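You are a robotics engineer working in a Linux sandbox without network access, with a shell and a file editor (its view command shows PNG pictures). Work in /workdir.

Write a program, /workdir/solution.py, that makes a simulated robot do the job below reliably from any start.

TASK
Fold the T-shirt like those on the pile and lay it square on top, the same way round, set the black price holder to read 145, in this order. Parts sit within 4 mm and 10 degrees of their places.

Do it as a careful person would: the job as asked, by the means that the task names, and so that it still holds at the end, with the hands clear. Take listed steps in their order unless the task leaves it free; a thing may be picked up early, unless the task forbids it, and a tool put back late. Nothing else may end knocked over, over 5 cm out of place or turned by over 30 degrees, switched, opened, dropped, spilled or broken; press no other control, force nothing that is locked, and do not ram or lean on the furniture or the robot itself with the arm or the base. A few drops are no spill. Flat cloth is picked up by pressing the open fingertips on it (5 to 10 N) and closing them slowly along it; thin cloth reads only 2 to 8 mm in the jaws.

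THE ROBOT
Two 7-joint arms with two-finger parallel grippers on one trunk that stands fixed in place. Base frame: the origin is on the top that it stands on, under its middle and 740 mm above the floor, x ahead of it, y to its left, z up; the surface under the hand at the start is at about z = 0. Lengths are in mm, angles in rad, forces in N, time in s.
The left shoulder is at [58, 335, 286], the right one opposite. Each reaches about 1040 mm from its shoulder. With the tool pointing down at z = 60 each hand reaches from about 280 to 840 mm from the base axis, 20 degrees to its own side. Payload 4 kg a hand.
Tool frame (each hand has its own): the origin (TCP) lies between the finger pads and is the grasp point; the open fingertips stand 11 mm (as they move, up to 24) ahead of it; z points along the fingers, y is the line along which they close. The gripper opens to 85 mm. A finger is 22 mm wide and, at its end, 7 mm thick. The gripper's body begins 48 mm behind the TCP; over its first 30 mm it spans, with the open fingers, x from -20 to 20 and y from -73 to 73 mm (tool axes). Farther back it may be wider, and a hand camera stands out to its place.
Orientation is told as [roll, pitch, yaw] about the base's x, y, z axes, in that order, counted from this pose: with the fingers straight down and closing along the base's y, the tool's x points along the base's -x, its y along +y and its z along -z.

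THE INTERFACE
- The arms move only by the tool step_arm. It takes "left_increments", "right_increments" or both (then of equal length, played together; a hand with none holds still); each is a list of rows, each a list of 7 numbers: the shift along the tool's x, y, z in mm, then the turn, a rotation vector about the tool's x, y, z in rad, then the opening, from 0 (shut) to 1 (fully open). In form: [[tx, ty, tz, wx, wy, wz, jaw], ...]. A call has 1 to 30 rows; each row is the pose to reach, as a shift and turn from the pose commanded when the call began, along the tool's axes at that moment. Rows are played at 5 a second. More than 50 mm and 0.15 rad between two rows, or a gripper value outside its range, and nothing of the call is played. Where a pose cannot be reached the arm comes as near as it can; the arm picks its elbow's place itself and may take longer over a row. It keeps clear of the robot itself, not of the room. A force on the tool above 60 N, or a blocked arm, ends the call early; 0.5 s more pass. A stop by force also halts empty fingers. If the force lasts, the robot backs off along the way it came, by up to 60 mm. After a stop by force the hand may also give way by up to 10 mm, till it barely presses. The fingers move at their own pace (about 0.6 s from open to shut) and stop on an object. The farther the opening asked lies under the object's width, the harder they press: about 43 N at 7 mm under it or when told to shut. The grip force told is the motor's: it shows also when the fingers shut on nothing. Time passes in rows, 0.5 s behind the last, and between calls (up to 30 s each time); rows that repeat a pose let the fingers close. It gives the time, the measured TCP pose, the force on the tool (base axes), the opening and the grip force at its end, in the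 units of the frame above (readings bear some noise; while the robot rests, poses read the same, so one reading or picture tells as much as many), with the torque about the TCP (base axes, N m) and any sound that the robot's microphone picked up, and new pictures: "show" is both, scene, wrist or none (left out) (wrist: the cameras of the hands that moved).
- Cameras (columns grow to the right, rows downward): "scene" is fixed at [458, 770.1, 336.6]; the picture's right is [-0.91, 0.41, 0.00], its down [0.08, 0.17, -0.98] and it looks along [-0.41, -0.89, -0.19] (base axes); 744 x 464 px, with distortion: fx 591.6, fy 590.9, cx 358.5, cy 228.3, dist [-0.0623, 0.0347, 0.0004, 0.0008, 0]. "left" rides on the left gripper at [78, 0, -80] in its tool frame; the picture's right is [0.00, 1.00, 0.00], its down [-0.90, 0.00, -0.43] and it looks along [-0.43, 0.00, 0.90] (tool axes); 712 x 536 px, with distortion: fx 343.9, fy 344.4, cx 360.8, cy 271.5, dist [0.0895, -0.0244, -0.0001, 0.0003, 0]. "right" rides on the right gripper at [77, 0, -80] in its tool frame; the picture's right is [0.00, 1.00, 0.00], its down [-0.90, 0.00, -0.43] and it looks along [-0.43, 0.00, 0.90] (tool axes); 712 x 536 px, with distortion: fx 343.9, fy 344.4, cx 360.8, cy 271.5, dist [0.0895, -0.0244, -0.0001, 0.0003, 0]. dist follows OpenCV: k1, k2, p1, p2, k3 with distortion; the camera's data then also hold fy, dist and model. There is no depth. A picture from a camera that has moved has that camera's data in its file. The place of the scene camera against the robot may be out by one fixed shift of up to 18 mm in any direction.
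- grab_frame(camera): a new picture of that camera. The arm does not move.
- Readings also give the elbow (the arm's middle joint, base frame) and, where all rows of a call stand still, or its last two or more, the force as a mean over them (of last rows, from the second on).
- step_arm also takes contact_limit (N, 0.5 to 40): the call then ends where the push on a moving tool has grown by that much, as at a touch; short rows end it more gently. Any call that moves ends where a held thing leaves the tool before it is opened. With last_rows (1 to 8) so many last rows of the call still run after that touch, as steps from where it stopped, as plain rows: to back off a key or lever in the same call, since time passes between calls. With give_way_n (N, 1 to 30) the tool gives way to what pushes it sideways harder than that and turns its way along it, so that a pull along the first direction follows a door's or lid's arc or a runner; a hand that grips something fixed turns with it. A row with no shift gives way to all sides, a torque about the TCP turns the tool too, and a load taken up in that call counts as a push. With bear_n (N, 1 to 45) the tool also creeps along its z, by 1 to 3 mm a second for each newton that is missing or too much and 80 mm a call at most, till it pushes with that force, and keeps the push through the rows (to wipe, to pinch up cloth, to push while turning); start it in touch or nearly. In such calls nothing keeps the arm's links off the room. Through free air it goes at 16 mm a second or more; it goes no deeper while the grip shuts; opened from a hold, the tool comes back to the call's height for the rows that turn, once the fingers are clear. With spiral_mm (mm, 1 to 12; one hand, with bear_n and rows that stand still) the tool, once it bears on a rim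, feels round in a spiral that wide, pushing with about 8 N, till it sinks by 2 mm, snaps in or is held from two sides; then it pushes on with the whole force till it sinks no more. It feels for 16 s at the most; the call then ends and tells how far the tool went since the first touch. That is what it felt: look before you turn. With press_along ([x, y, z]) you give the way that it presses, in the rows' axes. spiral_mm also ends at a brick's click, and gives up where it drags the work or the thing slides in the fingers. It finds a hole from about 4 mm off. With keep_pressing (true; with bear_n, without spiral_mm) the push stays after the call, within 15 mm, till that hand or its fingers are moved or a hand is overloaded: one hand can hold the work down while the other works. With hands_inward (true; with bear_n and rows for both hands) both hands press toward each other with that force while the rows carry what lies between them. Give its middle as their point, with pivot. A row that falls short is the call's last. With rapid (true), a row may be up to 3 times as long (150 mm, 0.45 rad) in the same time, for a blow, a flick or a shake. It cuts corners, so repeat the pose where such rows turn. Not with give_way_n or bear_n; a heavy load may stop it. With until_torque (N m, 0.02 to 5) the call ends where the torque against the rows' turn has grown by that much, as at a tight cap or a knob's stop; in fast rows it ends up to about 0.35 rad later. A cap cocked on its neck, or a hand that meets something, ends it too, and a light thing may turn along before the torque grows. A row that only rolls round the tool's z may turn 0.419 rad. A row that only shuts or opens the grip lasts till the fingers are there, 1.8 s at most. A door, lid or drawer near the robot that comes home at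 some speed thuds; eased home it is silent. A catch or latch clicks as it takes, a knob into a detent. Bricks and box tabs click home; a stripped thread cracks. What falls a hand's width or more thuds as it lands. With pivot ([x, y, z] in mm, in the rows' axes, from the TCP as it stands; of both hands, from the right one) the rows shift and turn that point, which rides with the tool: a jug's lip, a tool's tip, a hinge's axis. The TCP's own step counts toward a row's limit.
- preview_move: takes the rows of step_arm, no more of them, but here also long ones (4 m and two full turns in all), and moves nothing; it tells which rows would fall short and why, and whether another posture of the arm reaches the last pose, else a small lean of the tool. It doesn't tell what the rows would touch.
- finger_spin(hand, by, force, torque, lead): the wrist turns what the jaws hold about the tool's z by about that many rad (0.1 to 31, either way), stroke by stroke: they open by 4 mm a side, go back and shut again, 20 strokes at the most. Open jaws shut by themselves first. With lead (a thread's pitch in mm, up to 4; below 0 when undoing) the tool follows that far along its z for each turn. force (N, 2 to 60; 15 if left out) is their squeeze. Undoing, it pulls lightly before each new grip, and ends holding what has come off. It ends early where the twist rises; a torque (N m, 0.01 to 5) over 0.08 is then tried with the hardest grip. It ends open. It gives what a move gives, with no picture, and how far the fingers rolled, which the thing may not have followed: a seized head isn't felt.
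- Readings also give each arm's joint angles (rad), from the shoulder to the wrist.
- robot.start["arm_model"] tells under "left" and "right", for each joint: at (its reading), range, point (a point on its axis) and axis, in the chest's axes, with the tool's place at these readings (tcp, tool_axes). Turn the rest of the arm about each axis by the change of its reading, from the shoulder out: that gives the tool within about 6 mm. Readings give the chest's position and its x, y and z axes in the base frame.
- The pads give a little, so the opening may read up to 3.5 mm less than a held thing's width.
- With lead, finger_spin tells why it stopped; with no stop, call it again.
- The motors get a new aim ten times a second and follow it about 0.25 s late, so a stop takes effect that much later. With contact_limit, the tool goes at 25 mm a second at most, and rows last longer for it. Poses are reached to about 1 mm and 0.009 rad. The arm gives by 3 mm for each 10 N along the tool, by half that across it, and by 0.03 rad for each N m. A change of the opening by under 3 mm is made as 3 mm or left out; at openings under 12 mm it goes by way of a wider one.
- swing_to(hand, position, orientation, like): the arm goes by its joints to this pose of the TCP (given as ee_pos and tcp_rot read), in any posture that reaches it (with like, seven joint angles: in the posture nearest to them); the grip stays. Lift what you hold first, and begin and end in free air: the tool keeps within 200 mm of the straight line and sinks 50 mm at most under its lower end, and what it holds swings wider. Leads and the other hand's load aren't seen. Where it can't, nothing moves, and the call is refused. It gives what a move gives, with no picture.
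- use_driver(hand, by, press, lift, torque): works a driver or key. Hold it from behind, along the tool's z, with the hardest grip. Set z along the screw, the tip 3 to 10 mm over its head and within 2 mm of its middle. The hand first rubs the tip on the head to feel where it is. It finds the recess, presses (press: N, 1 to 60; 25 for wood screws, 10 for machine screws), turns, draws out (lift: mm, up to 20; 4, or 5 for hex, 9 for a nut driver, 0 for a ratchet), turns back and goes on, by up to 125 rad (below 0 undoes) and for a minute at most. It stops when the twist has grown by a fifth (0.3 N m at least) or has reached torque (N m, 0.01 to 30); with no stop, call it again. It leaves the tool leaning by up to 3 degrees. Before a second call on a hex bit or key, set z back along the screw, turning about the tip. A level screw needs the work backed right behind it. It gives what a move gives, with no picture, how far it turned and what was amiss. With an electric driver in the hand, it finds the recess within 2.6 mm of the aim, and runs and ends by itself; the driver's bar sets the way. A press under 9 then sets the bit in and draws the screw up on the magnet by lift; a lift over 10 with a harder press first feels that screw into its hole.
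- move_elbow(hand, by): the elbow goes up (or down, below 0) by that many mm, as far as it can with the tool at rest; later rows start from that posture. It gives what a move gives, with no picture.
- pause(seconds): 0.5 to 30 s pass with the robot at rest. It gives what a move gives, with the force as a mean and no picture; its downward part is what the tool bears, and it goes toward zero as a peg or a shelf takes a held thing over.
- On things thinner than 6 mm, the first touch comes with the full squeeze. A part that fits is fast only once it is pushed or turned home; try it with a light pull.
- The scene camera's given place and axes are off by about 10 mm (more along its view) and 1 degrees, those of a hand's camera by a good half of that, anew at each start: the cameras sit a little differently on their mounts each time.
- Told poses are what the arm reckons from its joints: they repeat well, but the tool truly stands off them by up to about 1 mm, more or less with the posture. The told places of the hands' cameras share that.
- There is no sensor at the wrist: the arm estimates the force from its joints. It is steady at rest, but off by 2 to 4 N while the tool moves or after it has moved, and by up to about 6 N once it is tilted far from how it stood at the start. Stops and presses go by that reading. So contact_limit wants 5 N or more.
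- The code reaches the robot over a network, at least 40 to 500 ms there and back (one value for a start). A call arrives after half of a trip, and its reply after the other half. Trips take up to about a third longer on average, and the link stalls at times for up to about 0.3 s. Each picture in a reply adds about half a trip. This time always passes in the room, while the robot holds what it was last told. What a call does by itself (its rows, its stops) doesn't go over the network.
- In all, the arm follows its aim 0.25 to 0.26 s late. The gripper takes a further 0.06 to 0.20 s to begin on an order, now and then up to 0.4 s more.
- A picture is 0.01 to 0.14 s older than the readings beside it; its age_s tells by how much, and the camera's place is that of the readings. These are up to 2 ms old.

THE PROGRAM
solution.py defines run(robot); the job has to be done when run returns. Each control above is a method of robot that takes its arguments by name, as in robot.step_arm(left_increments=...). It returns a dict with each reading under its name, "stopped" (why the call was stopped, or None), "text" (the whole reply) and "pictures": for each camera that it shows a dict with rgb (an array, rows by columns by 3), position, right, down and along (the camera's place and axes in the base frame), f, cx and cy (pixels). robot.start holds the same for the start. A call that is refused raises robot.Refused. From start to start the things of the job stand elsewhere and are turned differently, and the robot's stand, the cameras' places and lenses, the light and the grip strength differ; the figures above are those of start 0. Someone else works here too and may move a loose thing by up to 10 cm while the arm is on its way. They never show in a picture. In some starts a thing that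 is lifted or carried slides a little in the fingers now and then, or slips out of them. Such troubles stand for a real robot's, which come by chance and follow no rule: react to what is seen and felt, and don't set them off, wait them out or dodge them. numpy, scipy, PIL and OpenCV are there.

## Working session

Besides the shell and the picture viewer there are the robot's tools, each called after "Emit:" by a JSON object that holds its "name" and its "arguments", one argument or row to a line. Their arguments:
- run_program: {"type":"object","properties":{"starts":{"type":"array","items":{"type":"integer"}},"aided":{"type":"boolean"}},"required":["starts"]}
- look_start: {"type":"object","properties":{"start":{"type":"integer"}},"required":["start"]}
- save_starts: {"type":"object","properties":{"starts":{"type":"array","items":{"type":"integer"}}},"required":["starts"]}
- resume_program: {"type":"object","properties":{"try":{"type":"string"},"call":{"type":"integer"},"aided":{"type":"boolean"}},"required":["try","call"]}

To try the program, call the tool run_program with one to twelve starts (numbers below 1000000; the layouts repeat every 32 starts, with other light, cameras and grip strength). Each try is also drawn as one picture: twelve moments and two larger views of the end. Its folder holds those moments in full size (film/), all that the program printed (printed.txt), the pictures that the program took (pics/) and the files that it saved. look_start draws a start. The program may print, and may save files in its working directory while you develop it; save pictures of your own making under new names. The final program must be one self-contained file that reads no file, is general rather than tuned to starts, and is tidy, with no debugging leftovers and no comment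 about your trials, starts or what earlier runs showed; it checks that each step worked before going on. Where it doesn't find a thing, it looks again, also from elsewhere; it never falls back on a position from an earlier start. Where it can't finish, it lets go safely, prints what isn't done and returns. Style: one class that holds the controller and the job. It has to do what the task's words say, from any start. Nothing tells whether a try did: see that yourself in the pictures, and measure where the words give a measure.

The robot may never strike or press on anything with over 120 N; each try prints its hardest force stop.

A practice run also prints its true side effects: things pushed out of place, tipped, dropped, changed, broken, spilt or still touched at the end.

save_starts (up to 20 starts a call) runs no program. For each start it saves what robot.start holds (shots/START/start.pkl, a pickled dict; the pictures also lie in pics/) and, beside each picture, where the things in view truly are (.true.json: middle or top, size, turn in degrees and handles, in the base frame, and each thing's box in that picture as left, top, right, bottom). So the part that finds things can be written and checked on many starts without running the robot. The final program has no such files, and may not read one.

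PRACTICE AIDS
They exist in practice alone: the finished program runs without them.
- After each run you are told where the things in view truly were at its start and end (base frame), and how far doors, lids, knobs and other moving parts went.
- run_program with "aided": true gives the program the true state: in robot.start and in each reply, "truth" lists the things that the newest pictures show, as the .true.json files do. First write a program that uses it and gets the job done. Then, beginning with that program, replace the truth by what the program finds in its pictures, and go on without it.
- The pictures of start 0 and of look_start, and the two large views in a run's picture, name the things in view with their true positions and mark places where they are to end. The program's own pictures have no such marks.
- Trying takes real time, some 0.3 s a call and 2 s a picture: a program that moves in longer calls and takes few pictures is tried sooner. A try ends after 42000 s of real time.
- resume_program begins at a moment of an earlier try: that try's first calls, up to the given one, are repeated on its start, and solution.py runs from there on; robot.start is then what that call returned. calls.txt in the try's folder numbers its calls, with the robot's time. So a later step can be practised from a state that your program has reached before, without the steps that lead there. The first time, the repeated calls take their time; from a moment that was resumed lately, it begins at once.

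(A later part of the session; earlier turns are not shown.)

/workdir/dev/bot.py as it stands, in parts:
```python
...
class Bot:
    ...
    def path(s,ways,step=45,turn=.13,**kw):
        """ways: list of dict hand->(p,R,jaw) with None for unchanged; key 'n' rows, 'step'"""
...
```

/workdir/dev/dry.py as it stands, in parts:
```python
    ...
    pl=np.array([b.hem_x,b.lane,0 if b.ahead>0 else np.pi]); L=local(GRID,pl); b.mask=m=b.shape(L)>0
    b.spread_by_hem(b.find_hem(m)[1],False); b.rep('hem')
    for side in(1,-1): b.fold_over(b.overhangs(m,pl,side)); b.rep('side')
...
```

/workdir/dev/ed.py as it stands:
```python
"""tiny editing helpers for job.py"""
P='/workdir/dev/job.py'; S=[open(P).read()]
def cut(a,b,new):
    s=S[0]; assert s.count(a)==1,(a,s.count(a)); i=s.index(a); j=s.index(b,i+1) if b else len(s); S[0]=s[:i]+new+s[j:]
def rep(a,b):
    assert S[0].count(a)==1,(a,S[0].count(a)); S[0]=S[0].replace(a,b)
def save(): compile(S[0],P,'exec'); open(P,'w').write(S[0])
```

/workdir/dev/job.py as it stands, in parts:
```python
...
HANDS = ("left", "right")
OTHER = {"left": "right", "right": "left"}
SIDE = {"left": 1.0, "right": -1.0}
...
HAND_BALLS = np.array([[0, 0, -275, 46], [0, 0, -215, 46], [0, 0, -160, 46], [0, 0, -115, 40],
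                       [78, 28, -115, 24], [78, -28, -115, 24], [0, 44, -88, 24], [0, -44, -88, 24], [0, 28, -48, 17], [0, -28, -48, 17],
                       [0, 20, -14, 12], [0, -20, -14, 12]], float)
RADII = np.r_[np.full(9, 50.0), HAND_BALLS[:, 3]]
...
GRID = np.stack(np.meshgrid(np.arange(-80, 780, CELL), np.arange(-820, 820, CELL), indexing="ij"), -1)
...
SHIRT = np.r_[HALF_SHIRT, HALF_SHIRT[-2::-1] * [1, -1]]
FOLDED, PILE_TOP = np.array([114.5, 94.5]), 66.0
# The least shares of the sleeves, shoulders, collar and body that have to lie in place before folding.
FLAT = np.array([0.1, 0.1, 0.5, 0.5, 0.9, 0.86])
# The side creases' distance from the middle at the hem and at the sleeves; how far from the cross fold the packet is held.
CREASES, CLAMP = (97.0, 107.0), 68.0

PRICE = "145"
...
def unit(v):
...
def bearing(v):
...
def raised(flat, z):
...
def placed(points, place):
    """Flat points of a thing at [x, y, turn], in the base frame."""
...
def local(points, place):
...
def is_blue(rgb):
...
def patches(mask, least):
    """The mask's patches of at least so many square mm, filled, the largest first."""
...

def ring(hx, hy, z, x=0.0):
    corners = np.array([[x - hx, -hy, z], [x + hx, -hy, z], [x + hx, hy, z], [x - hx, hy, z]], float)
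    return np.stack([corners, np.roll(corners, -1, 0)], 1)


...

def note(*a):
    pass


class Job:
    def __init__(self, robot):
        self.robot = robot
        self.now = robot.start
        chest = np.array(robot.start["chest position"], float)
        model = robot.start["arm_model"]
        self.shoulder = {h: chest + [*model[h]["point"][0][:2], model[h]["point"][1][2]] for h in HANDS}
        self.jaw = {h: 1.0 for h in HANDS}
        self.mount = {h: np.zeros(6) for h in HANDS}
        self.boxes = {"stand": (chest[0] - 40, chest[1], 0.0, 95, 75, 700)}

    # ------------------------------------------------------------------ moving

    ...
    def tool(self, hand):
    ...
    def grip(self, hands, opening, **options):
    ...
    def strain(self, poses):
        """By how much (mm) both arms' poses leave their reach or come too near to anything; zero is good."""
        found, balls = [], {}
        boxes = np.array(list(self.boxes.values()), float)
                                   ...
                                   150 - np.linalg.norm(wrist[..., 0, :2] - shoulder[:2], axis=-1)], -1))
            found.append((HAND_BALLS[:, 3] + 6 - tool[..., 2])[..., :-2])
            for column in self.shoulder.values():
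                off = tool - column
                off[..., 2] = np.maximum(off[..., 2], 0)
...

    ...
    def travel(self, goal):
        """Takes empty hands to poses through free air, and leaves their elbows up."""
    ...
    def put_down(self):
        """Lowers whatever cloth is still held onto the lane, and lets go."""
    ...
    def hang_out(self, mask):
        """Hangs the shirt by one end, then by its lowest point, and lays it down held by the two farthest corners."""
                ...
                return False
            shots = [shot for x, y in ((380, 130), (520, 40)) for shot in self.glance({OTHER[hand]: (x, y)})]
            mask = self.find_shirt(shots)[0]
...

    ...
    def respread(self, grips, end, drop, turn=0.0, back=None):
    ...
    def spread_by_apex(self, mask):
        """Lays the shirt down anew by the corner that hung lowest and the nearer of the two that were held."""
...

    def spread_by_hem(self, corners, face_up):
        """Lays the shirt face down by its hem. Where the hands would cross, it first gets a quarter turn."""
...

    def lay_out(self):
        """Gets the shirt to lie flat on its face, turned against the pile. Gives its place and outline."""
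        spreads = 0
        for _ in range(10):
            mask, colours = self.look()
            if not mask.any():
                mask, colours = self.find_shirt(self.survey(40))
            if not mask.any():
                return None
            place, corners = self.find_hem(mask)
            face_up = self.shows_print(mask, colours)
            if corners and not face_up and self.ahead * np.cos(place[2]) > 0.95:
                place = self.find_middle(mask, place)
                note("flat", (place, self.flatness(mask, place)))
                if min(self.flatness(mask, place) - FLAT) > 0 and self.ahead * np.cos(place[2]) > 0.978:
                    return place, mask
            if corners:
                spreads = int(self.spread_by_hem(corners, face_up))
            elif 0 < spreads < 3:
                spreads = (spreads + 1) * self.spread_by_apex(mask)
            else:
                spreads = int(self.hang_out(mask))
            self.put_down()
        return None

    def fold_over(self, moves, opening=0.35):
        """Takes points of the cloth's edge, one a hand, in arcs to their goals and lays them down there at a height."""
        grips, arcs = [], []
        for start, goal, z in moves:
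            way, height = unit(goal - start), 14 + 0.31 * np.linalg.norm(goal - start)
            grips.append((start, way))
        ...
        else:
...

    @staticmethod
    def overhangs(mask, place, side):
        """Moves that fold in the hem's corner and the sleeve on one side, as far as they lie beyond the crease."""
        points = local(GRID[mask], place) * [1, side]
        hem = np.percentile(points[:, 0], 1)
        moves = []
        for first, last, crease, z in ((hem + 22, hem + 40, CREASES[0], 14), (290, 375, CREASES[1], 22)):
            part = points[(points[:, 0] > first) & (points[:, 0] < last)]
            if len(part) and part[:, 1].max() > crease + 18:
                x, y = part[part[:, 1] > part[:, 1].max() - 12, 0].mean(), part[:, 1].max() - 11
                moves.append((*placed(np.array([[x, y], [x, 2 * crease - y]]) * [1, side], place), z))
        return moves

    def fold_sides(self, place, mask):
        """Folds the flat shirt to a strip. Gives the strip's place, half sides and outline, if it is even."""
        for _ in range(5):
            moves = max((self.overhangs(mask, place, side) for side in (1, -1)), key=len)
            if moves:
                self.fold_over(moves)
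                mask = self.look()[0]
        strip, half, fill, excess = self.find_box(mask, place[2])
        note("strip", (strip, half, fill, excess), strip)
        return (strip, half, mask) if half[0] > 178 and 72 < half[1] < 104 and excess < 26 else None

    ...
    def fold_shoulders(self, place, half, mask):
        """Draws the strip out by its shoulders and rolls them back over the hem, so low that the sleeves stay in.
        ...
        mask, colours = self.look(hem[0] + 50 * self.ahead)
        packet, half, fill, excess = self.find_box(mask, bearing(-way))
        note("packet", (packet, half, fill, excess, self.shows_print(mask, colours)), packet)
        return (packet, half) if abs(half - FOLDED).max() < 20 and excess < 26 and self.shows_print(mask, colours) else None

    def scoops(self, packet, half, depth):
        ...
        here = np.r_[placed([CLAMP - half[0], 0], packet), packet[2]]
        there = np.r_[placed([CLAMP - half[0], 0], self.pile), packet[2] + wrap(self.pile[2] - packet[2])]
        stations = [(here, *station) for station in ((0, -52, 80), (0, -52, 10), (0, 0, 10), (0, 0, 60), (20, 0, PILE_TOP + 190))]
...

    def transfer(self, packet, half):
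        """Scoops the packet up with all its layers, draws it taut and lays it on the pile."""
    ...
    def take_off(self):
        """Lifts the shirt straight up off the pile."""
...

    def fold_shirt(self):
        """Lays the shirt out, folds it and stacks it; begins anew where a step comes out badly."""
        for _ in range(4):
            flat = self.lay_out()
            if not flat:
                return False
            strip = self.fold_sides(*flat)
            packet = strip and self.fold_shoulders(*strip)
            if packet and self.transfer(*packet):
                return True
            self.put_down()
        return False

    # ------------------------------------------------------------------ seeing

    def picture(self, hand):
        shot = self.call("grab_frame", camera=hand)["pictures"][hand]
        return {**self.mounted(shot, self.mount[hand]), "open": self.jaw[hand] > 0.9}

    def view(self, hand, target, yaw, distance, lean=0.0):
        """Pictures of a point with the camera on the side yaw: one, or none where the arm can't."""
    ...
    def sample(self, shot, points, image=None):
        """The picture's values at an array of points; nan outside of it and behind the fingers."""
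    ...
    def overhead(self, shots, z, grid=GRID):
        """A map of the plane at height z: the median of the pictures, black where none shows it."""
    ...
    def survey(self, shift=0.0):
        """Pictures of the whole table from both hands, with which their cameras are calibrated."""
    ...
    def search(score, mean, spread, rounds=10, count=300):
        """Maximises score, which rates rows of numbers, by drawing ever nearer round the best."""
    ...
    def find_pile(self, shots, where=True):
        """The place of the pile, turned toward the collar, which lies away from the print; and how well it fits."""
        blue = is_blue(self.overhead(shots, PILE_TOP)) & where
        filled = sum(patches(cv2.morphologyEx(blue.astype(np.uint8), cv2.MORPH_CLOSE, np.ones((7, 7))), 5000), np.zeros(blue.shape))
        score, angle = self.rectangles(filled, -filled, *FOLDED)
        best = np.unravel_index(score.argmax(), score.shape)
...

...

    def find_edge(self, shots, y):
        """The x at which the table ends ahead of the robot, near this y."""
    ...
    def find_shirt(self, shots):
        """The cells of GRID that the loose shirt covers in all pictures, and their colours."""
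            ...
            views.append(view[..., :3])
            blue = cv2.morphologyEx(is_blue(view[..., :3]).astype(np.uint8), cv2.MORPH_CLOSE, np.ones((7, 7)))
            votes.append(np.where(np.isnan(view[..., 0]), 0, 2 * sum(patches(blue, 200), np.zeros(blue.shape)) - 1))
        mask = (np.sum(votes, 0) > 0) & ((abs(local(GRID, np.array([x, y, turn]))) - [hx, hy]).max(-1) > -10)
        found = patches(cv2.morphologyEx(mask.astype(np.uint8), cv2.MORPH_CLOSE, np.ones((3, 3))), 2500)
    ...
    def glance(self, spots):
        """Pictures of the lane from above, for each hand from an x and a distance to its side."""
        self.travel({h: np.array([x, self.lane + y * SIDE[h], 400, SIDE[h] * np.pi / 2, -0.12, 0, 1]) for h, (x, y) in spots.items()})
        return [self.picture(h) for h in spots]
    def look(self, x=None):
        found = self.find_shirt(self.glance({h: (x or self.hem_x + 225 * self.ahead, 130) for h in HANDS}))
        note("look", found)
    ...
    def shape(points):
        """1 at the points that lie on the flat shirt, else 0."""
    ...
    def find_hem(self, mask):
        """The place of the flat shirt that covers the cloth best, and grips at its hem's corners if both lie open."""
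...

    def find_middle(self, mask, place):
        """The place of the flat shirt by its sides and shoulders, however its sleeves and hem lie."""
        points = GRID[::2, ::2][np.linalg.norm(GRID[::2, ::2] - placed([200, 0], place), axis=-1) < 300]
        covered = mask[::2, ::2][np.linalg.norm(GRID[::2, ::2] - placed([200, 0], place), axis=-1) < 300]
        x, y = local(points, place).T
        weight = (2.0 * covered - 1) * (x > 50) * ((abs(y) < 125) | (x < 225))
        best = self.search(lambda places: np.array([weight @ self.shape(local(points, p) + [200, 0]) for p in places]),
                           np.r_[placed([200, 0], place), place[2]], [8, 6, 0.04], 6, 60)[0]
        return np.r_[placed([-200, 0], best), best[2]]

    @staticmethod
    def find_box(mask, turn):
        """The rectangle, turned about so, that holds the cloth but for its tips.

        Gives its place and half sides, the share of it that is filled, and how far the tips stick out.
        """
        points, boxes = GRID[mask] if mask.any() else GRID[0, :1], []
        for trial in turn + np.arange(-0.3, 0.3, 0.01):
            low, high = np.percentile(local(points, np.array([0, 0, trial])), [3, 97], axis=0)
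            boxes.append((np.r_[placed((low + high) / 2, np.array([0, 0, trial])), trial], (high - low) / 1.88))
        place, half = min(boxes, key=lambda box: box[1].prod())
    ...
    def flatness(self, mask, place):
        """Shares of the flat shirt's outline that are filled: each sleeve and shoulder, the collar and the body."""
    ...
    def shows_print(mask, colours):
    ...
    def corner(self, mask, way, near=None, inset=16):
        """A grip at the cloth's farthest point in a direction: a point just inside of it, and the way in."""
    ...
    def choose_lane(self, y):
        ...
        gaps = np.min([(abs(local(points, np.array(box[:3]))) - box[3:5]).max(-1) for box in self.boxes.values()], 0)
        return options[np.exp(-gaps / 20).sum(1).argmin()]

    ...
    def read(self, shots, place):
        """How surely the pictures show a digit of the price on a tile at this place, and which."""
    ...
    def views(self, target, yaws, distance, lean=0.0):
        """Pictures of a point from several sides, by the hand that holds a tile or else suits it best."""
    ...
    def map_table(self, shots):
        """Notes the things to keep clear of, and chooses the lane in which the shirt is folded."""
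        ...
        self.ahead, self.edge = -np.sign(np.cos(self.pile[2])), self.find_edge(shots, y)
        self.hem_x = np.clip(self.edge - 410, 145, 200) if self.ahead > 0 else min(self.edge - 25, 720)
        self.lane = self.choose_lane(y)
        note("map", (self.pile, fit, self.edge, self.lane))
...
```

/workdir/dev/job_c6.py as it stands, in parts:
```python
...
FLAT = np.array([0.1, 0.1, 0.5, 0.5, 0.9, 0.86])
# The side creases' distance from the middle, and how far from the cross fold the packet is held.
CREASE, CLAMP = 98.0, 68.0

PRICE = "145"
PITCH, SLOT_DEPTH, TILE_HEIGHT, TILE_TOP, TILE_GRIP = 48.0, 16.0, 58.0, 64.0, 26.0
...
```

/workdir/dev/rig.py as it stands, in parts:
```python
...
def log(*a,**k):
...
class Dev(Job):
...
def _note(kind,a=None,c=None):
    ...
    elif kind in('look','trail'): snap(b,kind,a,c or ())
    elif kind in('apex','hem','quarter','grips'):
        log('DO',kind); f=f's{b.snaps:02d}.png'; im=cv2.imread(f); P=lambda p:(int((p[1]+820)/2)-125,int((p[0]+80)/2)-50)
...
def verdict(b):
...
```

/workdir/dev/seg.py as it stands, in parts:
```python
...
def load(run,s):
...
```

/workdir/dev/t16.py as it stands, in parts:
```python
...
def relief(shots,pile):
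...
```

View /workdir/view/a.jpg

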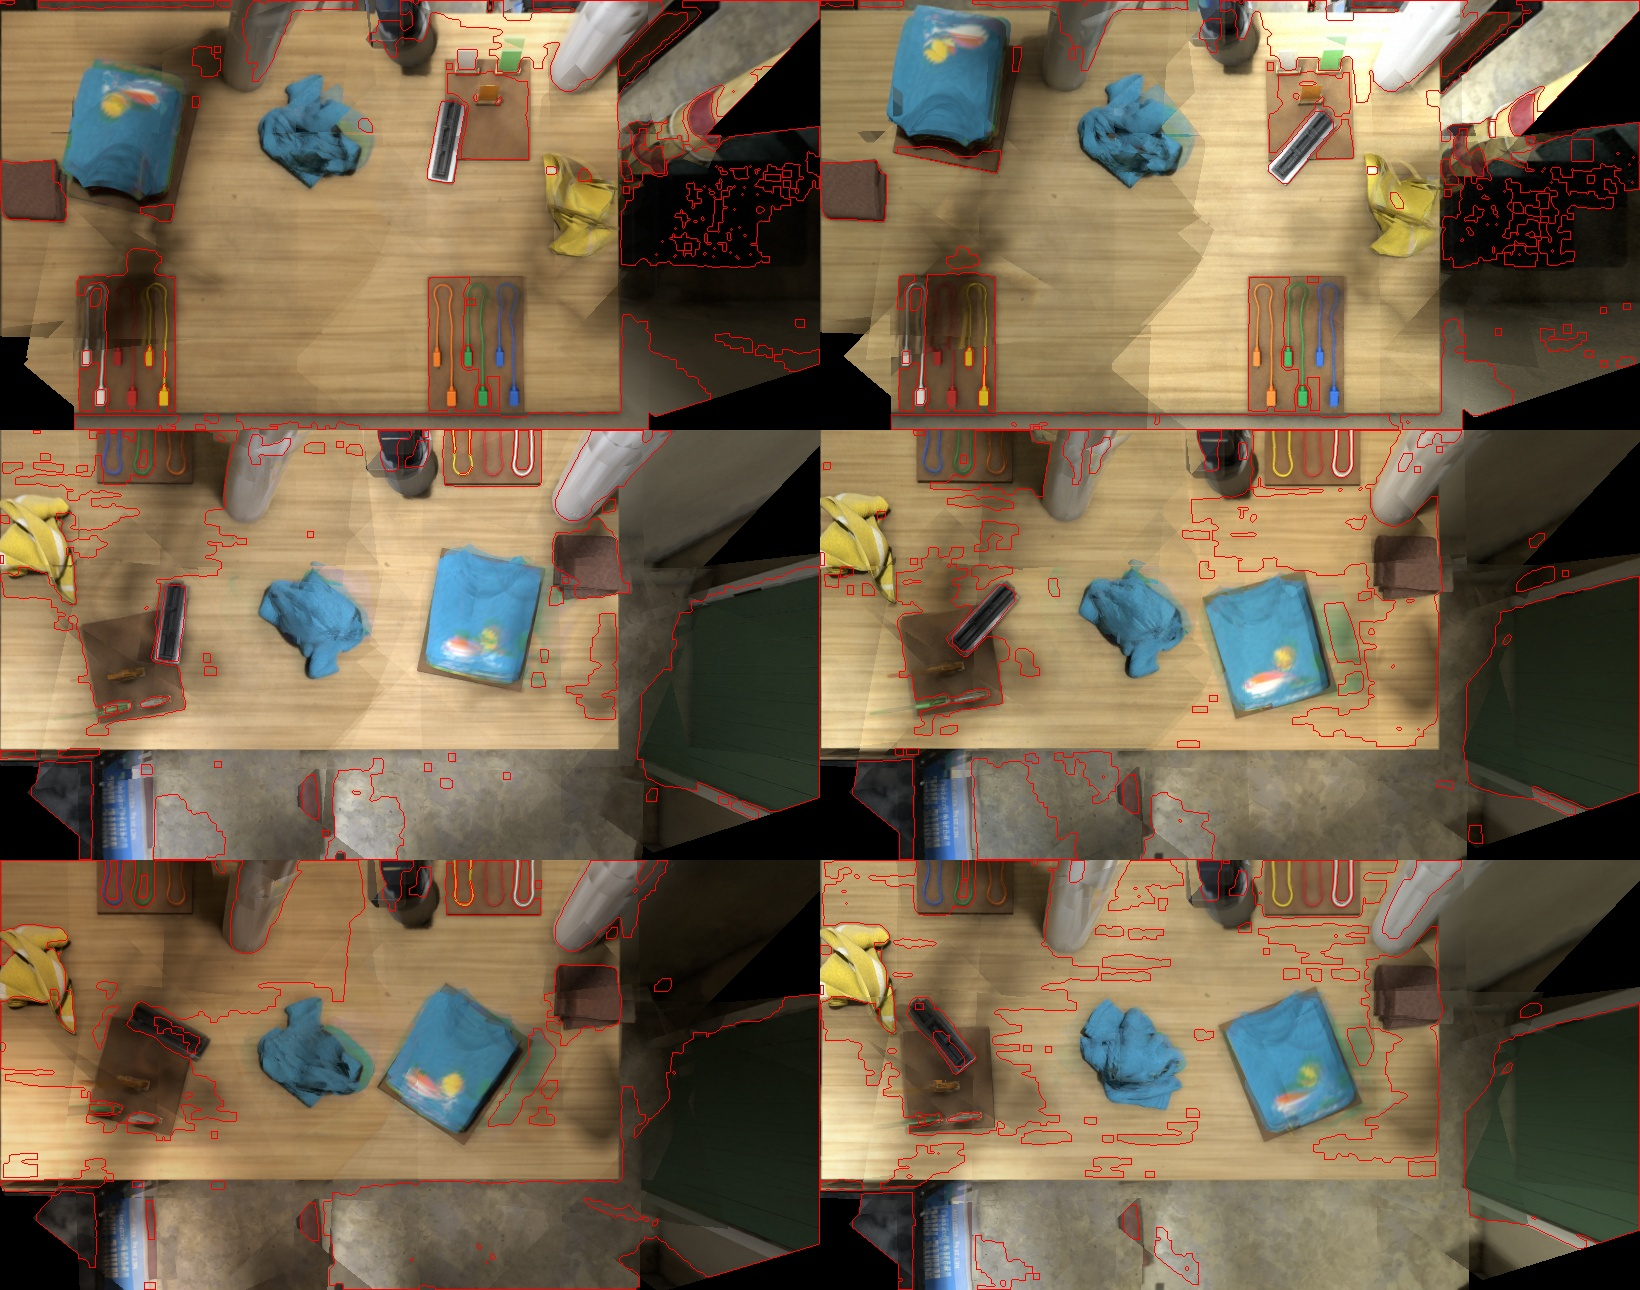

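```bash
cd /workdir/dev && cp job.py job_c7.py && cat > e1.py <<'E'
from ed import *
rep('''# The side creases' distance from the middle at the hem and at the sleeves; how far from the cross fold the packet is held.
CREASES, CLAMP = (97.0, 107.0), 68.0
''','''# The side creases' distance from the middle, and how far from the cross fold the packet is held.
CREASE, CLAMP = 86.0, 68.0
PILE_GRID = np.stack(np.meshgrid(np.arange(-160, 160.0), np.arange(-150, 150.0), indexing="ij"), -1)
''')
rep('''def ring(hx''','''def blue_patches(rgb, least):
    """1 on the blue cloth in a picture or map, its print included, else 0."""
    blue = cv2.morphologyEx(is_blue(rgb).astype(np.uint8), cv2.MORPH_CLOSE, np.ones((7, 7)))
    return sum(patches(blue, least), np.zeros(blue.shape, np.float32))


def blurred(image, sigma):
    return cv2.GaussianBlur(image.astype(np.float32), (0, 0), sigma)


def ring(hx''')
rep('''        self.boxes = {"stand": (chest[0] - 40, chest[1], 0.0, 95, 75, 700)}
''','''        self.boxes = {"stand": (chest[0] - 40, chest[1], 0.0, 95, 75, 700)}
        self.wall = 2000.0
''')
rep('''            found.append((HAND_BALLS[:, 3] + 6 - tool[..., 2])[..., :-2])
''','''            found.append((HAND_BALLS[:, 3] + 6 - tool[..., 2])[..., :-2])
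            found.append((balls[hand][..., 0] + RADII + 18 - self.wall)[..., 8:])
''')
rep('''for x, y in ((380, 130), (520, 40)) for shot in self.glance({OTHER[hand]: (x, y)})]''','''for spot in ((380, 130, 400), (500, 120, 310)) for shot in self.glance({OTHER[hand]: spot})]''')
rep('''        """Pictures of the lane from above, for each hand from an x and a distance to its side."""
        self.travel({h: np.array([x, self.lane + y * SIDE[h], 400, SIDE[h] * np.pi / 2, -0.12, 0, 1]) for h, (x, y) in spots.items()})''',
'''        """Pictures of the lane from above, for each hand from an x, a distance to its side and a height."""
        self.travel({h: np.array([x, self.lane + y * SIDE[h], z, SIDE[h] * np.pi / 2, -0.12, 0, 1]) for h, (x, y, z) in spots.items()})''')
rep('''(x or self.hem_x + 225 * self.ahead, 130) for''','''(x or self.hem_x + 225 * self.ahead, 130, 400) for''')
rep('''    def spread_by_hem(self''','''    def spread_by_shoulders(self, mask):
        """Lays the shirt down anew by the corners that trailed last, so that a turned-up hem drops open."""
        grips = {h: self.corner(mask, unit([self.ahead, SIDE[h]])) for h in HANDS}
        note("shoulders", None, grips.values())
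        return self.respread(grips, np.array([175, self.lane]), 400)

    def spread_by_hem(self''')
cut('    def lay_out(self):','    def fold_over(','''    def lay_out(self):
        """Gets the shirt to lie flat on its face, turned against the pile. Gives its place and outline."""
        steps = [None, None]
        for _ in range(12):
            mask, colours = self.look()
            if not mask.any():
                mask, colours = self.find_shirt(self.survey(40))
            if not mask.any():
                return None
            place, corners = self.find_hem(mask)
            face_up, stuck = self.shows_print(mask, colours), not corners
            if corners and not face_up and self.ahead * np.cos(place[2]) > 0.95:
                place, uneven = self.find_middle(mask, place)
                short = self.flatness(mask, place) < FLAT
                note("flat", (place, uneven, self.flatness(mask, place)))
                if not short.any() and uneven < 6 and self.ahead * np.cos(place[2]) > 0.978:
                    return place, mask
                stuck = short[-1] or steps[-2] == "hem"
            if steps.count("hem") > 3 or not corners and (steps[-1] is None or steps[-2:] == ["apex", "apex"]):
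                steps = [None, "hang" if self.hang_out(mask) else None]
            elif stuck and steps[-1] == "hem":
                steps.append("shoulders" if self.spread_by_shoulders(mask) else None)
            elif corners:
                steps.append("hem" if self.spread_by_hem(corners, face_up) else None)
            else:
                steps.append("apex" if self.spread_by_apex(mask) else None)
            self.put_down()
        return None

''')
cut('    def overhangs(mask','    def fold_sides(','''    def overhangs(mask, place, side):
        """Moves that fold in the hem's corner and the sleeve on one side, as far as they lie beyond the crease.

        The bend takes up some cloth, so a taut flap is laid less far in than a bunched one.
        """
        points = local(GRID[mask], place) * [1, side]
        hem = np.percentile(points[:, 0], 1)
        moves = []
        for first, last, bunched, z in ((hem + 22, hem + 40, 120, 14), (290, 375, 175, 22)):
            part = points[(points[:, 0] > first) & (points[:, 0] < last)]
            if len(part) and part[:, 1].max() > CREASE + 30:
                x, y = part[part[:, 1] > part[:, 1].max() - 12, 0].mean(), part[:, 1].max() - 11
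                crease = CREASE + np.clip((y + 11 - bunched) / 3, 0, 20)
                moves.append((*placed(np.array([[x, y], [x, 2 * crease - y]]) * [1, side], place), z))
        return moves

''')
rep('''        strip, half, fill, excess = self.find_box(mask, place[2])
        note("strip", (strip, half, fill, excess), strip)
        return (strip, half, mask) if half[0] > 178 and 72 < half[1] < 104 and excess < 26 else None''',
'''        strip, half, fill, excess = self.find_box(GRID[mask], place[2])
        note("strip", (strip, half, fill, excess), strip)
        return (strip, half, mask) if half[0] > 178 and 72 < half[1] < 102 and excess < 24 else None''')
rep('''self.find_box(mask, bearing(-way))''','''self.find_box(GRID[mask], bearing(-way))''')
rep('''and excess < 26 and self.shows_print''','''and excess < 24 and self.shows_print''')
rep('''    def find_box(mask, turn):
        """The rectangle, turned about so, that holds the cloth but for its tips.''','''    def find_box(points, turn):
        """The rectangle, turned about so, that holds the cloth's points but for its tips.''')
rep('''GRID[mask] if mask.any() else GRID[0, :1], []''','''points if len(points) else np.zeros((1, 2)), []''')
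rep('''there = np.r_[placed([CLAMP - half[0], 0], self.pile)''','''there = np.r_[placed([CLAMP - half[0] - 6, 0], self.pile)''')
cut('    def fold_shirt(self):','    # ------------------------------------------------------------------ seeing\n','''    def fold_shirt(self):
        """Lays the shirt out, folds it and stacks it; begins anew where a step comes out badly."""
        for attempts_left in (3, 2, 1, 0):
            flat = self.lay_out()
            strip = flat and self.fold_sides(*flat)
            packet = strip and self.fold_shoulders(*strip)
            note("cycle", (bool(flat), bool(strip), bool(packet)))
            if packet and self.transfer(*packet):
                if self.misfit() < 3 * (3 - attempts_left):
                    return True
                if not attempts_left:
                    print("Not done well: the shirt lies on the pile, but not as neatly as asked.")
                    return True
                self.take_off()
            self.put_down()
        return False

''')
rep('''        blue = is_blue(self.overhead(shots, PILE_TOP)) & where
        filled = sum(patches(cv2.morphologyEx(blue.astype(np.uint8), cv2.MORPH_CLOSE, np.ones((7, 7))), 5000), np.zeros(blue.shape))
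''','''        image = self.overhead(shots, PILE_TOP) * np.array(where)[..., None]
        blue, filled = is_blue(image), blue_patches(image, 5000)
''')
rep('''            blue = cv2.morphologyEx(is_blue(view[..., :3]).astype(np.uint8), cv2.MORPH_CLOSE, np.ones((7, 7)))
            votes.append(np.where(np.isnan(view[..., 0]), 0, 2 * sum(patches(blue, 200), np.zeros(blue.shape)) - 1))
''','''            votes.append(np.where(np.isnan(view[..., 0]), 0, 2 * blue_patches(view[..., :3], 200) - 1))
''')
rep('''    def find_edge(self''','''    def relief(self, shots):
        """Heights of the blue cloth on the pile, on PILE_GRID: where the pictures agree on its knit. 0 beside it."""
        grid, levels, images, scores = placed(PILE_GRID, self.pile), PILE_TOP + np.arange(-4, 70, 2.0), [], []
        for shot in shots:
            grey = np.log(shot["rgb"].mean(2) + 12)
            images.append(np.dstack([np.tanh((blurred(grey, 0.7) - blurred(grey, 2.5)) / 0.02), blue_patches(shot["rgb"], 20000)]))
        for z in levels:
            knit, blue = np.moveaxis([self.sample(shot, raised(grid, z), image) for shot, image in zip(shots, images)], -1, 0)
            knit = np.array([view / np.sqrt(blurred(view ** 2, 4) + 1e-3) for view in np.nan_to_num(knit)])
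            scores.append(np.where(((blue > 0.5).sum(0) > 1) & ~(blue < 0.5).any(0), blurred(knit.sum(0) ** 2 - (knit ** 2).sum(0), 4), -99))
        return np.where(np.max(scores, 0) > -99, levels[np.argmax(scores, 0)], 0)

    def find_collar(self, shots, heights):
        """The middle of the half ring of seams on top of the pile, from the pile's middle, and how clearly it shows."""
        points = raised(placed(PILE_GRID, self.pile), cv2.medianBlur(heights.astype(np.uint8), 15))
        grey = np.log([self.sample(shot, points).mean(-1) + 12 for shot in shots])
        grey = np.nansum(grey, 0) / np.maximum(np.isfinite(grey).sum(0), 1)
        slope = np.tensordot([1, 1j], np.gradient(blurred(grey, 0.8) - blurred(grey, 2.5)), 1)
        seams = cv2.erode((heights > 0).astype(np.uint8), np.ones((13, 13))) * slope ** 2 / (abs(slope) ** 2 + 0.004 ** 2)
        off = np.arange(-62, 63)[:, None] + 1j * np.arange(-62, 63)
        arc = ((abs(abs(off) - 51) < 11) & (off.real < -15)) * np.exp(2j * np.angle(off))
        score = (cv2.filter2D(seams.real, -1, arc.real) + cv2.filter2D(seams.imag, -1, arc.imag)) * (PILE_GRID[..., 0] > 60) / abs(arc).sum()
        return PILE_GRID[np.unravel_index(score.argmax(), score.shape)], score.max()

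    def misfit(self):
        """By how much (mm) the shirt on the pile misses the size, place, smoothness or collar asked; below 0 is good."""
        self.grip(HANDS, 1.0)
        top, yaws = np.r_[self.pile[:2], PILE_TOP], self.pile[2] + np.pi * np.array([0.5, 1, 1.5])
        shots = self.views(top, yaws, 330, -0.25) + self.views(top, yaws[::2], 330, 0.15)
        heights = self.relief(shots) if len(shots) > 1 else np.zeros(PILE_GRID.shape[:2])
        note("after", shots)
        if not heights.any():
            return np.inf
        points = PILE_GRID[heights > 0]
        sides = np.percentile(points[:, 1], [3, 97]) / 0.94
        low, high = np.percentile(heights[(abs(PILE_GRID + [25, 0]) < [65, 68]).all(-1)], [5, 97]) - PILE_TOP
        collar, clear = self.find_collar(shots, heights)
        misses = [*(abs(points).max(0) - FOLDED - 20), np.ptp(sides) - 2 * FOLDED[1] - 24, 8 - low, high - 52,
                  abs(collar[0] - 115) - 22, abs(collar[1]) - 20, 100 * (0.2 - clear)]
        note("misfit", np.array(misses))
        return max(misses)

    def find_edge(self''')
cut('    def find_middle(self','    @staticmethod\n    def find_box','''    def find_middle(self, mask, place):
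        """The place of the flat shirt by its waist and neck, however its sleeves and hem lie; how uneven the neckline is."""
        near = np.linalg.norm(GRID[::2, ::2] - placed([200, 0], place), axis=-1) < 300
        points, covered = GRID[::2, ::2][near], mask[::2, ::2][near]
        x, y = local(points, place).T
        weight = (2.0 * covered - 1) * (x > 50) * ((abs(y) < 125) | (x < 225))
        best = self.search(lambda places: np.array([weight @ self.shape(local(points, p) + [200, 0]) for p in places]),
                           np.r_[placed([200, 0], place), place[2]], [8, 6, 0.04], 6, 60)[0]
        x, y = (local(GRID[mask], best) + [200, 0]).T
        ys, fits = np.arange(-76, 77, 2), []
        outline, wanted = np.array([x[abs(y - v) < 2].max(initial=0) for v in np.arange(-112, 113, 2)]), np.interp(abs(ys), *NECKLINE)
        for first in range(len(outline) - len(ys) + 1):
            off = outline[first:first + len(ys)] - wanted
            fits.append((abs(off - np.polyval(np.polyfit(ys, off, 1), ys)).mean(), 2 * first - 36))
        uneven, neck = min(fits)
        waist = np.percentile(y[abs(x - 110) < 50], [2, 98]).mean()
        place = np.r_[placed([-90, waist], best), best[2] + (neck - waist) / 296]
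        return np.r_[placed([-110, 0], place), place[2]], uneven

''')
rep('''FOLDED, PILE_TOP =''','''NECKLINE = (0, 24, 50, 100), (402, 405, 413, 388)
FOLDED, PILE_TOP =''')
rep('''return options[np.exp(-gaps / 20).sum(1).argmin()]''','''return options[(np.exp(-gaps / 20).sum(1) + abs(options - y) / 100).argmin()]''')
rep('''        self.hem_x = np.clip(self.edge - 410, 145, 200) if self.ahead > 0 else min(self.edge - 25, 720)
''','''        if self.ahead > 0:
            self.hem_x = np.clip(self.edge - 410, 145, 200)
        else:
            # A pile faces the shop, so there may be a wall at the edge beyond its collars.
            self.hem_x, self.wall = min(self.edge - 50, 720), self.edge
''')
save()
E
python3 e1.py && cat > t18.py <<'E'
import glob
from rig import *
b=Job.__new__(Job); b.edge=800; rows=[]
for f in sorted(glob.glob('/workdir/runs/03[35]_*/s*.pkl')+glob.glob('/workdir/runs/04[5-7]_*/s*.pkl')):
    if 'survey' in f: continue
    m,v,t,name=pickle.load(open(f,'rb'))
    if name!='look' or not t or m.sum()*4<100000: continue
    pl,c=b.find_hem(m)
    if not c or abs(np.cos(pl[2]))<.95: continue
    pl,u=b.find_middle(m,pl); fl=b.flatness(m,pl); nk=local(np.array(t[0]['neck']),pl)
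    print(f[-22:],'neck',nk.round(),'uneven',round(u,1),fl,'OK' if (fl>FLAT).all() and u<6 else '', 'u!' if (fl>FLAT).all() and u>=6 else '')
E
python3 t18.py
```

```text
ns/033_start13/s06.pkl neck [409.   1.] uneven 1.0 [0.83 0.61 0.86 0.79 1.   0.96] OK 
ns/033_start19/s06.pkl neck [413.   4.] uneven 3.1 [0.29 0.88 0.48 0.86 1.   0.85]  
ns/033_start19/s07.pkl neck [406.  -0.] uneven 1.1 [0.42 0.82 0.74 0.76 1.   0.89] OK 
ns/033_start19/s08.pkl neck [405.  -1.] uneven 1.1 [0.24 0.8  0.73 0.74 1.   0.9 ] OK 
ns/033_start19/s09.pkl neck [402.  -1.] uneven 1.3 [0.29 0.79 0.74 0.74 1.   0.91] OK 
ns/033_start19/s10.pkl neck [404.  -1.] uneven 1.5 [0.27 0.8  0.8  0.77 1.   0.9 ] OK 
ns/033_start19/s11.pkl neck [404.  -1.] uneven 1.6 [0.23 0.79 0.77 0.77 1.   0.89] OK 
ns/033_start24/s06.pkl neck [408.   5.] uneven 1.6 [0.14 0.26 0.84 0.56 1.   0.88] OK 
ns/033_start24/s07.pkl neck [407.   2.] uneven 1.3 [0.26 0.34 0.85 0.6  1.   0.92] OK 
ns/033_start24/s08.pkl neck [407.  -1.] uneven 1.5 [0.38 0.29 0.91 0.65 1.   0.91] OK 
ns/033_start24/s09.pkl neck [405.  -1.] uneven 0.9 [0.39 0.39 0.9  0.63 1.   0.93] OK 
ns/033_start24/s10.pkl neck [409.  -1.] uneven 1.5 [0.35 0.4  0.91 0.73 1.   0.93] OK 
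ns/033_start24/s11.pkl neck [407.   3.] uneven 0.8 [0.55 0.57 0.88 0.76 1.   0.93] OK 
uns/033_start4/s06.pkl neck [409.   4.] uneven 1.2 [0.1  0.47 0.73 0.65 1.   0.99]  
uns/033_start4/s07.pkl neck [405.   2.] uneven 1.8 [0.14 0.49 0.81 0.62 1.   0.99] OK 
uns/033_start4/s08.pkl neck [405.   4.] uneven 1.4 [0.22 0.44 0.86 0.6  1.   0.99] OK 
uns/033_start4/s09.pkl neck [401.   1.] uneven 1.0 [0.21 0.42 0.89 0.53 1.   0.99] OK 
uns/033_start4/s10.pkl neck [403.  -1.] uneven 1.3 [0.24 0.49 0.91 0.61 1.   0.98] OK 
uns/033_start4/s11.pkl neck [404.  -0.] uneven 1.2 [0.22 0.52 0.88 0.65 1.   0.98] OK 
uns/033_start5/s06.pkl neck [422. -25.] uneven 5.9 [0.85 0.   0.9  0.26 1.   0.97]  
uns/033_start5/s08.pkl neck [411.  -1.] uneven 1.5 [0.65 0.66 0.74 0.83 1.   0.88] OK 
uns/033_start5/s09.pkl neck [408.  -1.] uneven 1.6 [0.45 0.69 0.63 0.76 1.   0.96] OK 
uns/033_start5/s10.pkl neck [407.   1.] uneven 1.5 [0.68 0.64 0.68 0.82 1.   0.99] OK 
uns/033_start9/s06.pkl neck [403.  -0.] uneven 2.0 [0.45 0.64 0.85 0.59 1.   0.99] OK 
uns/035_start9/s01.pkl neck [409.  -4.] uneven 1.2 [0.73 0.48 0.6  0.9  1.   0.99] OK 
uns/045_start9/s01.pkl neck [408.  -2.] uneven 1.4 [0.73 0.49 0.61 0.92 1.   0.99] OK 
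uns/046_start9/s01.pkl neck [408.  -2.] uneven 1.2 [0.73 0.46 0.6  0.91 1.   0.99] OK 
uns/046_start9/s11.pkl neck [410.   3.] uneven 1.1 [0.62 0.1  0.78 0.51 1.   0.84]  
uns/046_start9/s12.pkl neck [408.   3.] uneven 1.0 [0.59 0.43 0.79 0.83 1.   0.87] OK 
s/047_start160/s05.pkl neck [405.   0.] uneven 2.0 [0.56 0.33 0.83 0.57 1.   0.99] OK 
s/047_start166/s06.pkl neck [404. -10.] uneven 1.6 [0.21 0.78 0.6  0.76 1.   0.98] OK 
s/047_start168/s07.pkl neck [412.  15.] uneven 5.1 [0.46 0.15 0.62 0.46 0.98 0.76]  
s/047_start168/s08.pkl neck [403.   5.] uneven 2.1 [0.48 0.37 0.61 0.4  0.98 0.81]  
s/047_start168/s09.pkl neck [408.   6.] uneven 2.0 [0.44 0.5  0.72 0.53 1.   0.8 ]  
s/047_start168/s10.pkl neck [403.   1.] uneven 1.0 [0.58 0.59 0.68 0.54 1.   0.81]  
s/047_start168/s11.pkl neck [400.   3.] uneven 1.3 [0.59 0.56 0.6  0.48 0.98 0.82]  
s/047_start168/s12.pkl neck [402.  -1.] uneven 1.3 [0.51 0.64 0.68 0.63 1.   0.81]  
s/047_start168/s13.pkl neck [400.  -0.] uneven 1.7 [0.58 0.64 0.65 0.62 0.99 0.82]  
s/047_start168/s14.pkl neck [402.   2.] uneven 1.5 [0.47 0.71 0.65 0.64 1.   0.81]  
s/047_start170/s06.pkl neck [313.  53.] uneven 2.8 [0.   0.31 0.63 0.41 0.47 0.85]  
s/047_start170/s07.pkl neck [407.   1.] uneven 2.1 [0.17 0.84 0.4  0.89 0.99 0.93]  
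s/047_start170/s08.pkl neck [408.   1.] uneven 1.8 [0.63 0.78 0.73 0.83 1.   0.94] OK 
s/047_start171/s05.pkl neck [407.  -2.] uneven 1.3 [0.   0.38 0.47 0.81 1.   0.86]  
s/047_start171/s07.pkl neck [403.   1.] uneven 1.4 [0.75 0.25 0.73 0.55 1.   0.82]  
s/047_start171/s11.pkl neck [387.   1.] uneven 3.0 [0.49 0.   0.36 0.11 0.75 0.76]  
s/047_start171/s12.pkl neck [380.   7.] uneven 5.6 [0.35 0.   0.22 0.04 0.61 0.79]  
s/047_start171/s13.pkl neck [391. -10.] uneven 5.4 [0.55 0.07 0.37 0.15 0.81 0.76]  
s/047_start171/s14.pkl neck [391.  -3.] uneven 4.2 [0.23 0.14 0.33 0.18 0.82 0.75]  
s/047_start172/s05.pkl neck [407.  -4.] uneven 1.1 [0.43 0.49 0.54 0.77 1.   0.84]  
s/047_start172/s07.pkl neck [408.   4.] uneven 1.2 [0.43 0.08 0.75 0.64 1.   0.99]  
s/047_start172/s08.pkl neck [  6. -49.] uneven 7.6 [0.02 0.   0.87 0.15 1.   0.81]  
s/047_start174/s06.pkl neck [420.  15.] uneven 5.3 [0.27 0.69 0.88 0.76 1.   0.9 ] OK 
s/047_start175/s05.pkl neck [403.  -1.] uneven 1.5 [0.46 0.11 0.52 0.65 1.   0.83]  
s/047_start175/s12.pkl neck [ 195. -170.] uneven 10.2 [0.   0.   0.   0.59 0.5  0.85]  
s/047_start176/s06.pkl neck [401.   4.] uneven 2.0 [0.74 0.65 0.87 0.57 1.   0.98] OK 
s/047_start176/s07.pkl neck [411.   5.] uneven 1.9 [0.   0.53 0.29 0.53 1.   0.83]  
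s/047_start177/s06.pkl neck [409.   3.] uneven 1.0 [0.64 0.32 0.8  0.7  1.   0.98] OK 
s/047_start181/s09.pkl neck [407.  -4.] uneven 1.7 [0.46 0.49 0.7  0.77 1.   0.99] OK 
s/047_start181/s10.pkl neck [-21. -55.] uneven 2.8 [0.   0.   0.28 0.72 0.93 0.84]  
```

```bash
cd /workdir/dev && cat > e2.py <<'E'
from ed import *
rep('and uneven < 6 and','and uneven < 4 and')
rep('FLAT = np.array([0.1, 0.1,','FLAT = np.array([0.05, 0.05,')
save()
E
python3 e2.py; cat > mkmaps.py <<'E'
import glob
from rig import *
job.note=lambda *a:None
seen=set()
for f in sorted(glob.glob('/workdir/runs/0*/survey.pkl'))[::-1]:
    n=int(f.split('start')[1].split('/')[0])%32
    if n in seen: continue
    class R: pass
    r=R(); r.start=pickle.load(open(f'/workdir/shots/{n}/start.pkl','rb')) if os.path.exists(f'/workdir/shots/{n}/start.pkl') else None
    if r.start is None: print('no start',n); continue
    seen.add(n); b=Job(r); S,b.mount=pickle.load(open(f,'rb')); ok=b.map_table(S)
    print(n,ok,b.pile,b.lane,b.hem_x,b.edge,b.wall)
    pickle.dump({k:v for k,v in b.__dict__.items() if k not in('robot','now')},open(f'map{n}.pkl','wb'))
E
python3 mkmaps.py; cat > t19.py <<'E'
import glob
from rig import *
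job.note=lambda k,a=None,c=None: k=='misfit' and print(a)
b=Job.__new__(Job); b.grip=lambda *a:0
for f in sorted(glob.glob(f'/workdir/runs/{sys.argv[1]}*/after*.pkl')):
    S,b.pile,T=pickle.load(open(f,'rb')); Q=[S,[]]; b.views=lambda *a:Q.pop(0); print(f[-18:-4],end=' '); b.misfit()
E
python3 t19.py '04[67]'
```

```text
21 True [ 128.1  -541.94   -0.21] -200.3472202061257 694.0 744.0 744.0
17 True [328.26 119.12  -2.73] -215.24589937973812 150.0 560.0 2000.0
16 True [361.9  115.72  -2.93] -219.94888919176776 148.0 558.0 2000.0
15 True [351.06  79.7   -2.8 ] -243.97140102827763 146.0 556.0 2000.0
14 True [367.39  74.34  -2.8 ] -246.3163595442397 148.0 558.0 2000.0
12 True [315.14  71.53   2.88] -247.2710445839369 150.0 560.0 2000.0
11 True [379.71  69.21  -2.98] -250.35338582677164 148.0 558.0 2000.0
10 True [304.17 137.82   2.93] -203.03474415666457 148.0 558.0 2000.0
8 True [358.3   63.2    2.91] -268.90653294330684 148.0 558.0 2000.0
6 True [337.78 126.74   2.69] -250.44116424116424 148.0 558.0 2000.0
1 True [330.59  85.59   2.58] -229.86504799548277 150.0 560.0 2000.0
0 True [ 216.55 -549.83   -0.21] -197.5518496058217 696.0 746.0 746.0
9 True [385.75  69.86  -2.8 ] -242.5031991624011 162.0 572.0 2000.0
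3 True [ 146.77 -537.19   -0.34] -197.28567181926277 696.0 746.0 746.0
7 True [357.37  96.21  -2.92] -239.31448412698413 150.0 560.0 2000.0
5 True [375.    83.06   2.69] -247.7694791520427 148.0 558.0 2000.0
4 True [299.76  65.94   2.93] -250.21093419754826 150.0 560.0 2000.0
24 True [317.92  90.96   3.08] -226.4367050272562 150.0 560.0 2000.0
2 True [287.16  86.95  -2.72] -217.5080978088282 146.0 556.0 2000.0
19 True [395.96  59.87  -2.99] -273.7347832033921 150.0 560.0 2000.0
13 True [331.94 105.33   3.1 ] -229.92032204330928 148.0 558.0 2000.0
_start9/after1 [-12.5   -9.5  -25.77 -14.    -2.   -14.    -2.   -15.43]
_start9/after2 [-13.5   -4.5  -15.13 -14.   -12.   -13.   -14.   -13.87]
tart166/after1 [ -4.5   11.5   13.6  -10.   -16.   -11.   -15.    -8.84]
tart170/after1 [-10.5   -4.5  -14.06 -18.   -10.   -16.    10.   -10.63]
tart172/after1 [ -0.5    8.5    2.96 -10.   -10.   -18.   -11.    -5.52]
tart174/after1 [-16.5    3.5   -1.3  -10.   -16.   -12.   -19.   -15.34]
tart176/after1 [-10.5   -7.5  -17.26 -18.   -10.    -9.   -15.   -15.99]
tart177/after1 [ -7.5    2.5   -3.43 -10.   -18.   -17.   -17.   -14.55]
tart181/after1 [ -5.5   16.5    4.02 -14.     0.   -15.     3.   -11.81]
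```

```bash
cd /workdir/dev && sed -i "s/    b.spread_by_hem(b.find_hem(m)\[1\],False); b.rep('hem')/&\n    b.spread_by_shoulders(m); b.rep('far')/" dry.py && time python3 dry.py 0 3 21 1 8 19 2>&1 | cut -c1-200
```

```text
0 [ 216.55 -549.83   -0.21] -197.5518496058217 696.0
   hem [0, 0, 0, 0, 0, 0, 0, 0, 0, 0, 0, 0, 0, 0]
   far [0, 2, 0, 0, 0, 0, 0, 0, 0, 0, 0, 0, 0, 0]
   side [0, 0, 0, 0, 0, 0, 0, 0]
   side [0, 0, 0, 0, 0, 0, 0, 0]
   sh [0, 0, 0, 0, 0, 0, 0, 0, 0, 0, 0]
     ('left', array([34.05, -0.2 ,  0.85,  0.  ]))
     ('right', array([ 5.79, -0.  ,  0.85,  0.  ]))
   xfer [0, 0, 2, 2, 2, 2, 2, 0, 0, 17, 1, 0, 0, 5, 5, 0, 0]
   off [0, 0, 0, 0, 0, 0, 0, 0]
3 [ 146.77 -537.19   -0.34] -197.28567181926277 696.0
   hem [0, 0, 0, 0, 0, 0, 0, 0, 0, 0, 0, 0, 0, 0]
   far [0, 0, 0, 0, 0, 0, 0, 0, 0, 0, 0, 0, 0, 0]
   side [0, 0, 0, 0, 0, 0, 0, 0]
   side [0, 0, 0, 0, 0, 0, 0, 0]
   sh [0, 0, 0, 0, 0, 0, 0, 0, 0, 0, 0]
     ('left', array([12.79, -0.  ,  0.85,  0.  ]))
     ('right', array([ 5.79, -0.  ,  0.85,  0.  ]))
   xfer [0, 0, 2, 2, 2, 2, 2, 0, 0, 0, 0, 0, 0, 13, 13, 2, 10]
   off [0, 0, 0, 0, 0, 0, 0, 0]
21 [ 128.1  -541.94   -0.21] -200.3472202061257 694.0
   hem [0, 0, 0, 0, 0, 0, 0, 0, 0, 0, 0, 0, 0, 0]
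   far [0, 0, 0, 0, 0, 0, 0, 0, 0, 0, 0, 0, 0, 0]
   side [0, 0, 0, 0, 0, 0, 0, 0]
   side [0, 0, 0, 0, 0, 0, 0, 0]
   sh [0, 0, 0, 0, 0, 0, 0, 0, 0, 0, 0]
     ('left', array([ 7.43, -0.4 ,  0.85,  0.  ]))
     ('right', array([ 5.79, -0.  ,  0.85,  0.  ]))
   xfer [0, 0, 2, 2, 2, 2, 2, 0, 0, 9, 0, 0, 0, 5, 5, 0, 1]
   off [0, 0, 0, 0, 0, 0, 0, 0]
1 [330.59  85.59   2.58] -229.86504799548277 150.0
   hem [0, 1, 0, 0, 0, 0, 0, 0, 0, 0, 0, 0, 0, 0]
   far [0, 0, 0, 0, 0, 0, 0, 0, 0, 0, 0, 0, 0, 0]
   side [0, 0, 0, 0, 0, 0, 0, 0]
   side [0, 0, 0, 0, 0, 0, 0, 0]
   sh [0, 0, 0, 0, 0, 0, 0, 0, 0, 0, 0]
     ('left', array([5.79, 0.6 , 0.85, 3.14]))
     ('right', array([5.79, 0.5 , 0.85, 3.14]))
   xfer [0, 0, 2, 2, 2, 2, 2, 0, 0, 0, 0, 0, 0, 5, 5, 0, 0]
   off [0, 0, 0, 0, 0, 0, 0, 0]
8 [358.3   63.2    2.91] -268.90653294330684 148.0
   hem [0, 2, 0, 0, 0, 0, 0, 0, 0, 0, 0, 0, 0, 0]
   far [0, 0, 0, 0, 0, 0, 0, 0, 0, 0, 0, 0, 0, 0]
   side [0, 0, 0, 0, 0, 0, 0, 0]
   side [0, 0, 0, 0, 0, 0, 0, 0]
   sh [0, 0, 0, 0, 0, 0, 0, 0, 0, 0, 0]
     ('left', array([ 7.17, -0.  ,  0.55,  3.14]))
     ('right', array([6.01, 0.6 , 0.85, 3.14]))
   xfer [0, 2, 7, 7, 7, 2, 2, 0, 0, 0, 0, 0, 0, 5, 5, 0, 0]
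   off [0, 0, 0, 0, 0, 0, 0, 0]
19 [395.96  59.87  -2.99] -273.7347832033921 150.0
   hem [0, 5, 0, 0, 0, 0, 0, 0, 0, 0, 0, 0, 0, 0]
   far [0, 1, 0, 0, 0, 0, 0, 0, 0, 0, 0, 0, 0, 0]
   side [0, 3, 0, 0, 0, 0, 0, 0]
   side [0, 0, 0, 0, 0, 0, 0, 0]
   sh [0, 0, 0, 0, 0, 0, 0, 0, 0, 0, 0]
     ('left', array([2.18, 0.3 , 0.7 , 3.14]))
     ('right', array([ 7.94, -0.5 ,  0.85,  0.  ]))
   xfer [0, 4, 4, 7, 7, 2, 2, 0, 0, 0, 6, 0, 0, 5, 5, 0, 0]
   off [0, 0, 0, 0, 0, 0, 0, 0]
real	1m1.830s
user	1m42.256s
sys	0m1.293s
```

```bash
cd /workdir/dev && python3 - <<'E'
s=open('rig.py').read()
s=s.replace("elif kind in('apex','hem','quarter','grips'):","elif kind=='after':\n        b.cycle=getattr(b,'cycle',0)+1; pickle.dump((a,b.pile,getattr(b,'truth',None)),open(f'after{b.cycle}.pkl','wb')); log('AFTER',b.n,int(time.time()-b.t0))\n        if getattr(b,'truth',None): verdict(b)\n    elif kind=='cycle': log('CYCLE',a,b.n,int(time.time()-b.t0))\n    elif kind in('apex','hem','quarter','grips','shoulders'):")
open('rig.py','w').write(s)
E
cat > exp.py <<'E'
from rig import *
class Late(Exception): pass
class Run(Dev):
    def survey(s,shift=0.):
        S=Dev.survey(s,shift)
        if not os.path.exists('survey.pkl'): pickle.dump((S,s.mount),open('survey.pkl','wb'))
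        return S
    def lay_out(s):
        if time.time()-s.t0>6000: raise Late
        r=Dev.lay_out(s); log('LAID',bool(r),s.n,int(time.time()-s.t0)); return r
    def set_price(s):
        r=Dev.set_price(s); log('PRICE',r,s.n,int(time.time()-s.t0)); return r
def run(robot):
    b=Run(robot)
    try: b.run()
    except Late: log('LATE')
E
cat > build.py <<'E'
"""job.py without its development hooks -> solution.py"""
import re,sys
s=open('/workdir/dev/job.py').read()
s=s.replace('def note(*a):\n    pass\n\n\n','')
s=re.sub(r'\n *note\(.*','',s)
assert 'note(' not in s
compile(s,'solution.py','exec'); open(sys.argv[1] if len(sys.argv)>1 else '/workdir/solution.py','w').write(s)
E
cat ../solution.py; cp ../solution.py stub.py; python3 build.py /tmp/s.py; python3 -m pyflakes /tmp/s.py 2>&1 | head
```

```text
import sys, importlib
sys.path.insert(0,'/workdir/dev')
def run(robot):
    import exp
    exp.run(robot)
python3.13: No module named pyflakes
```

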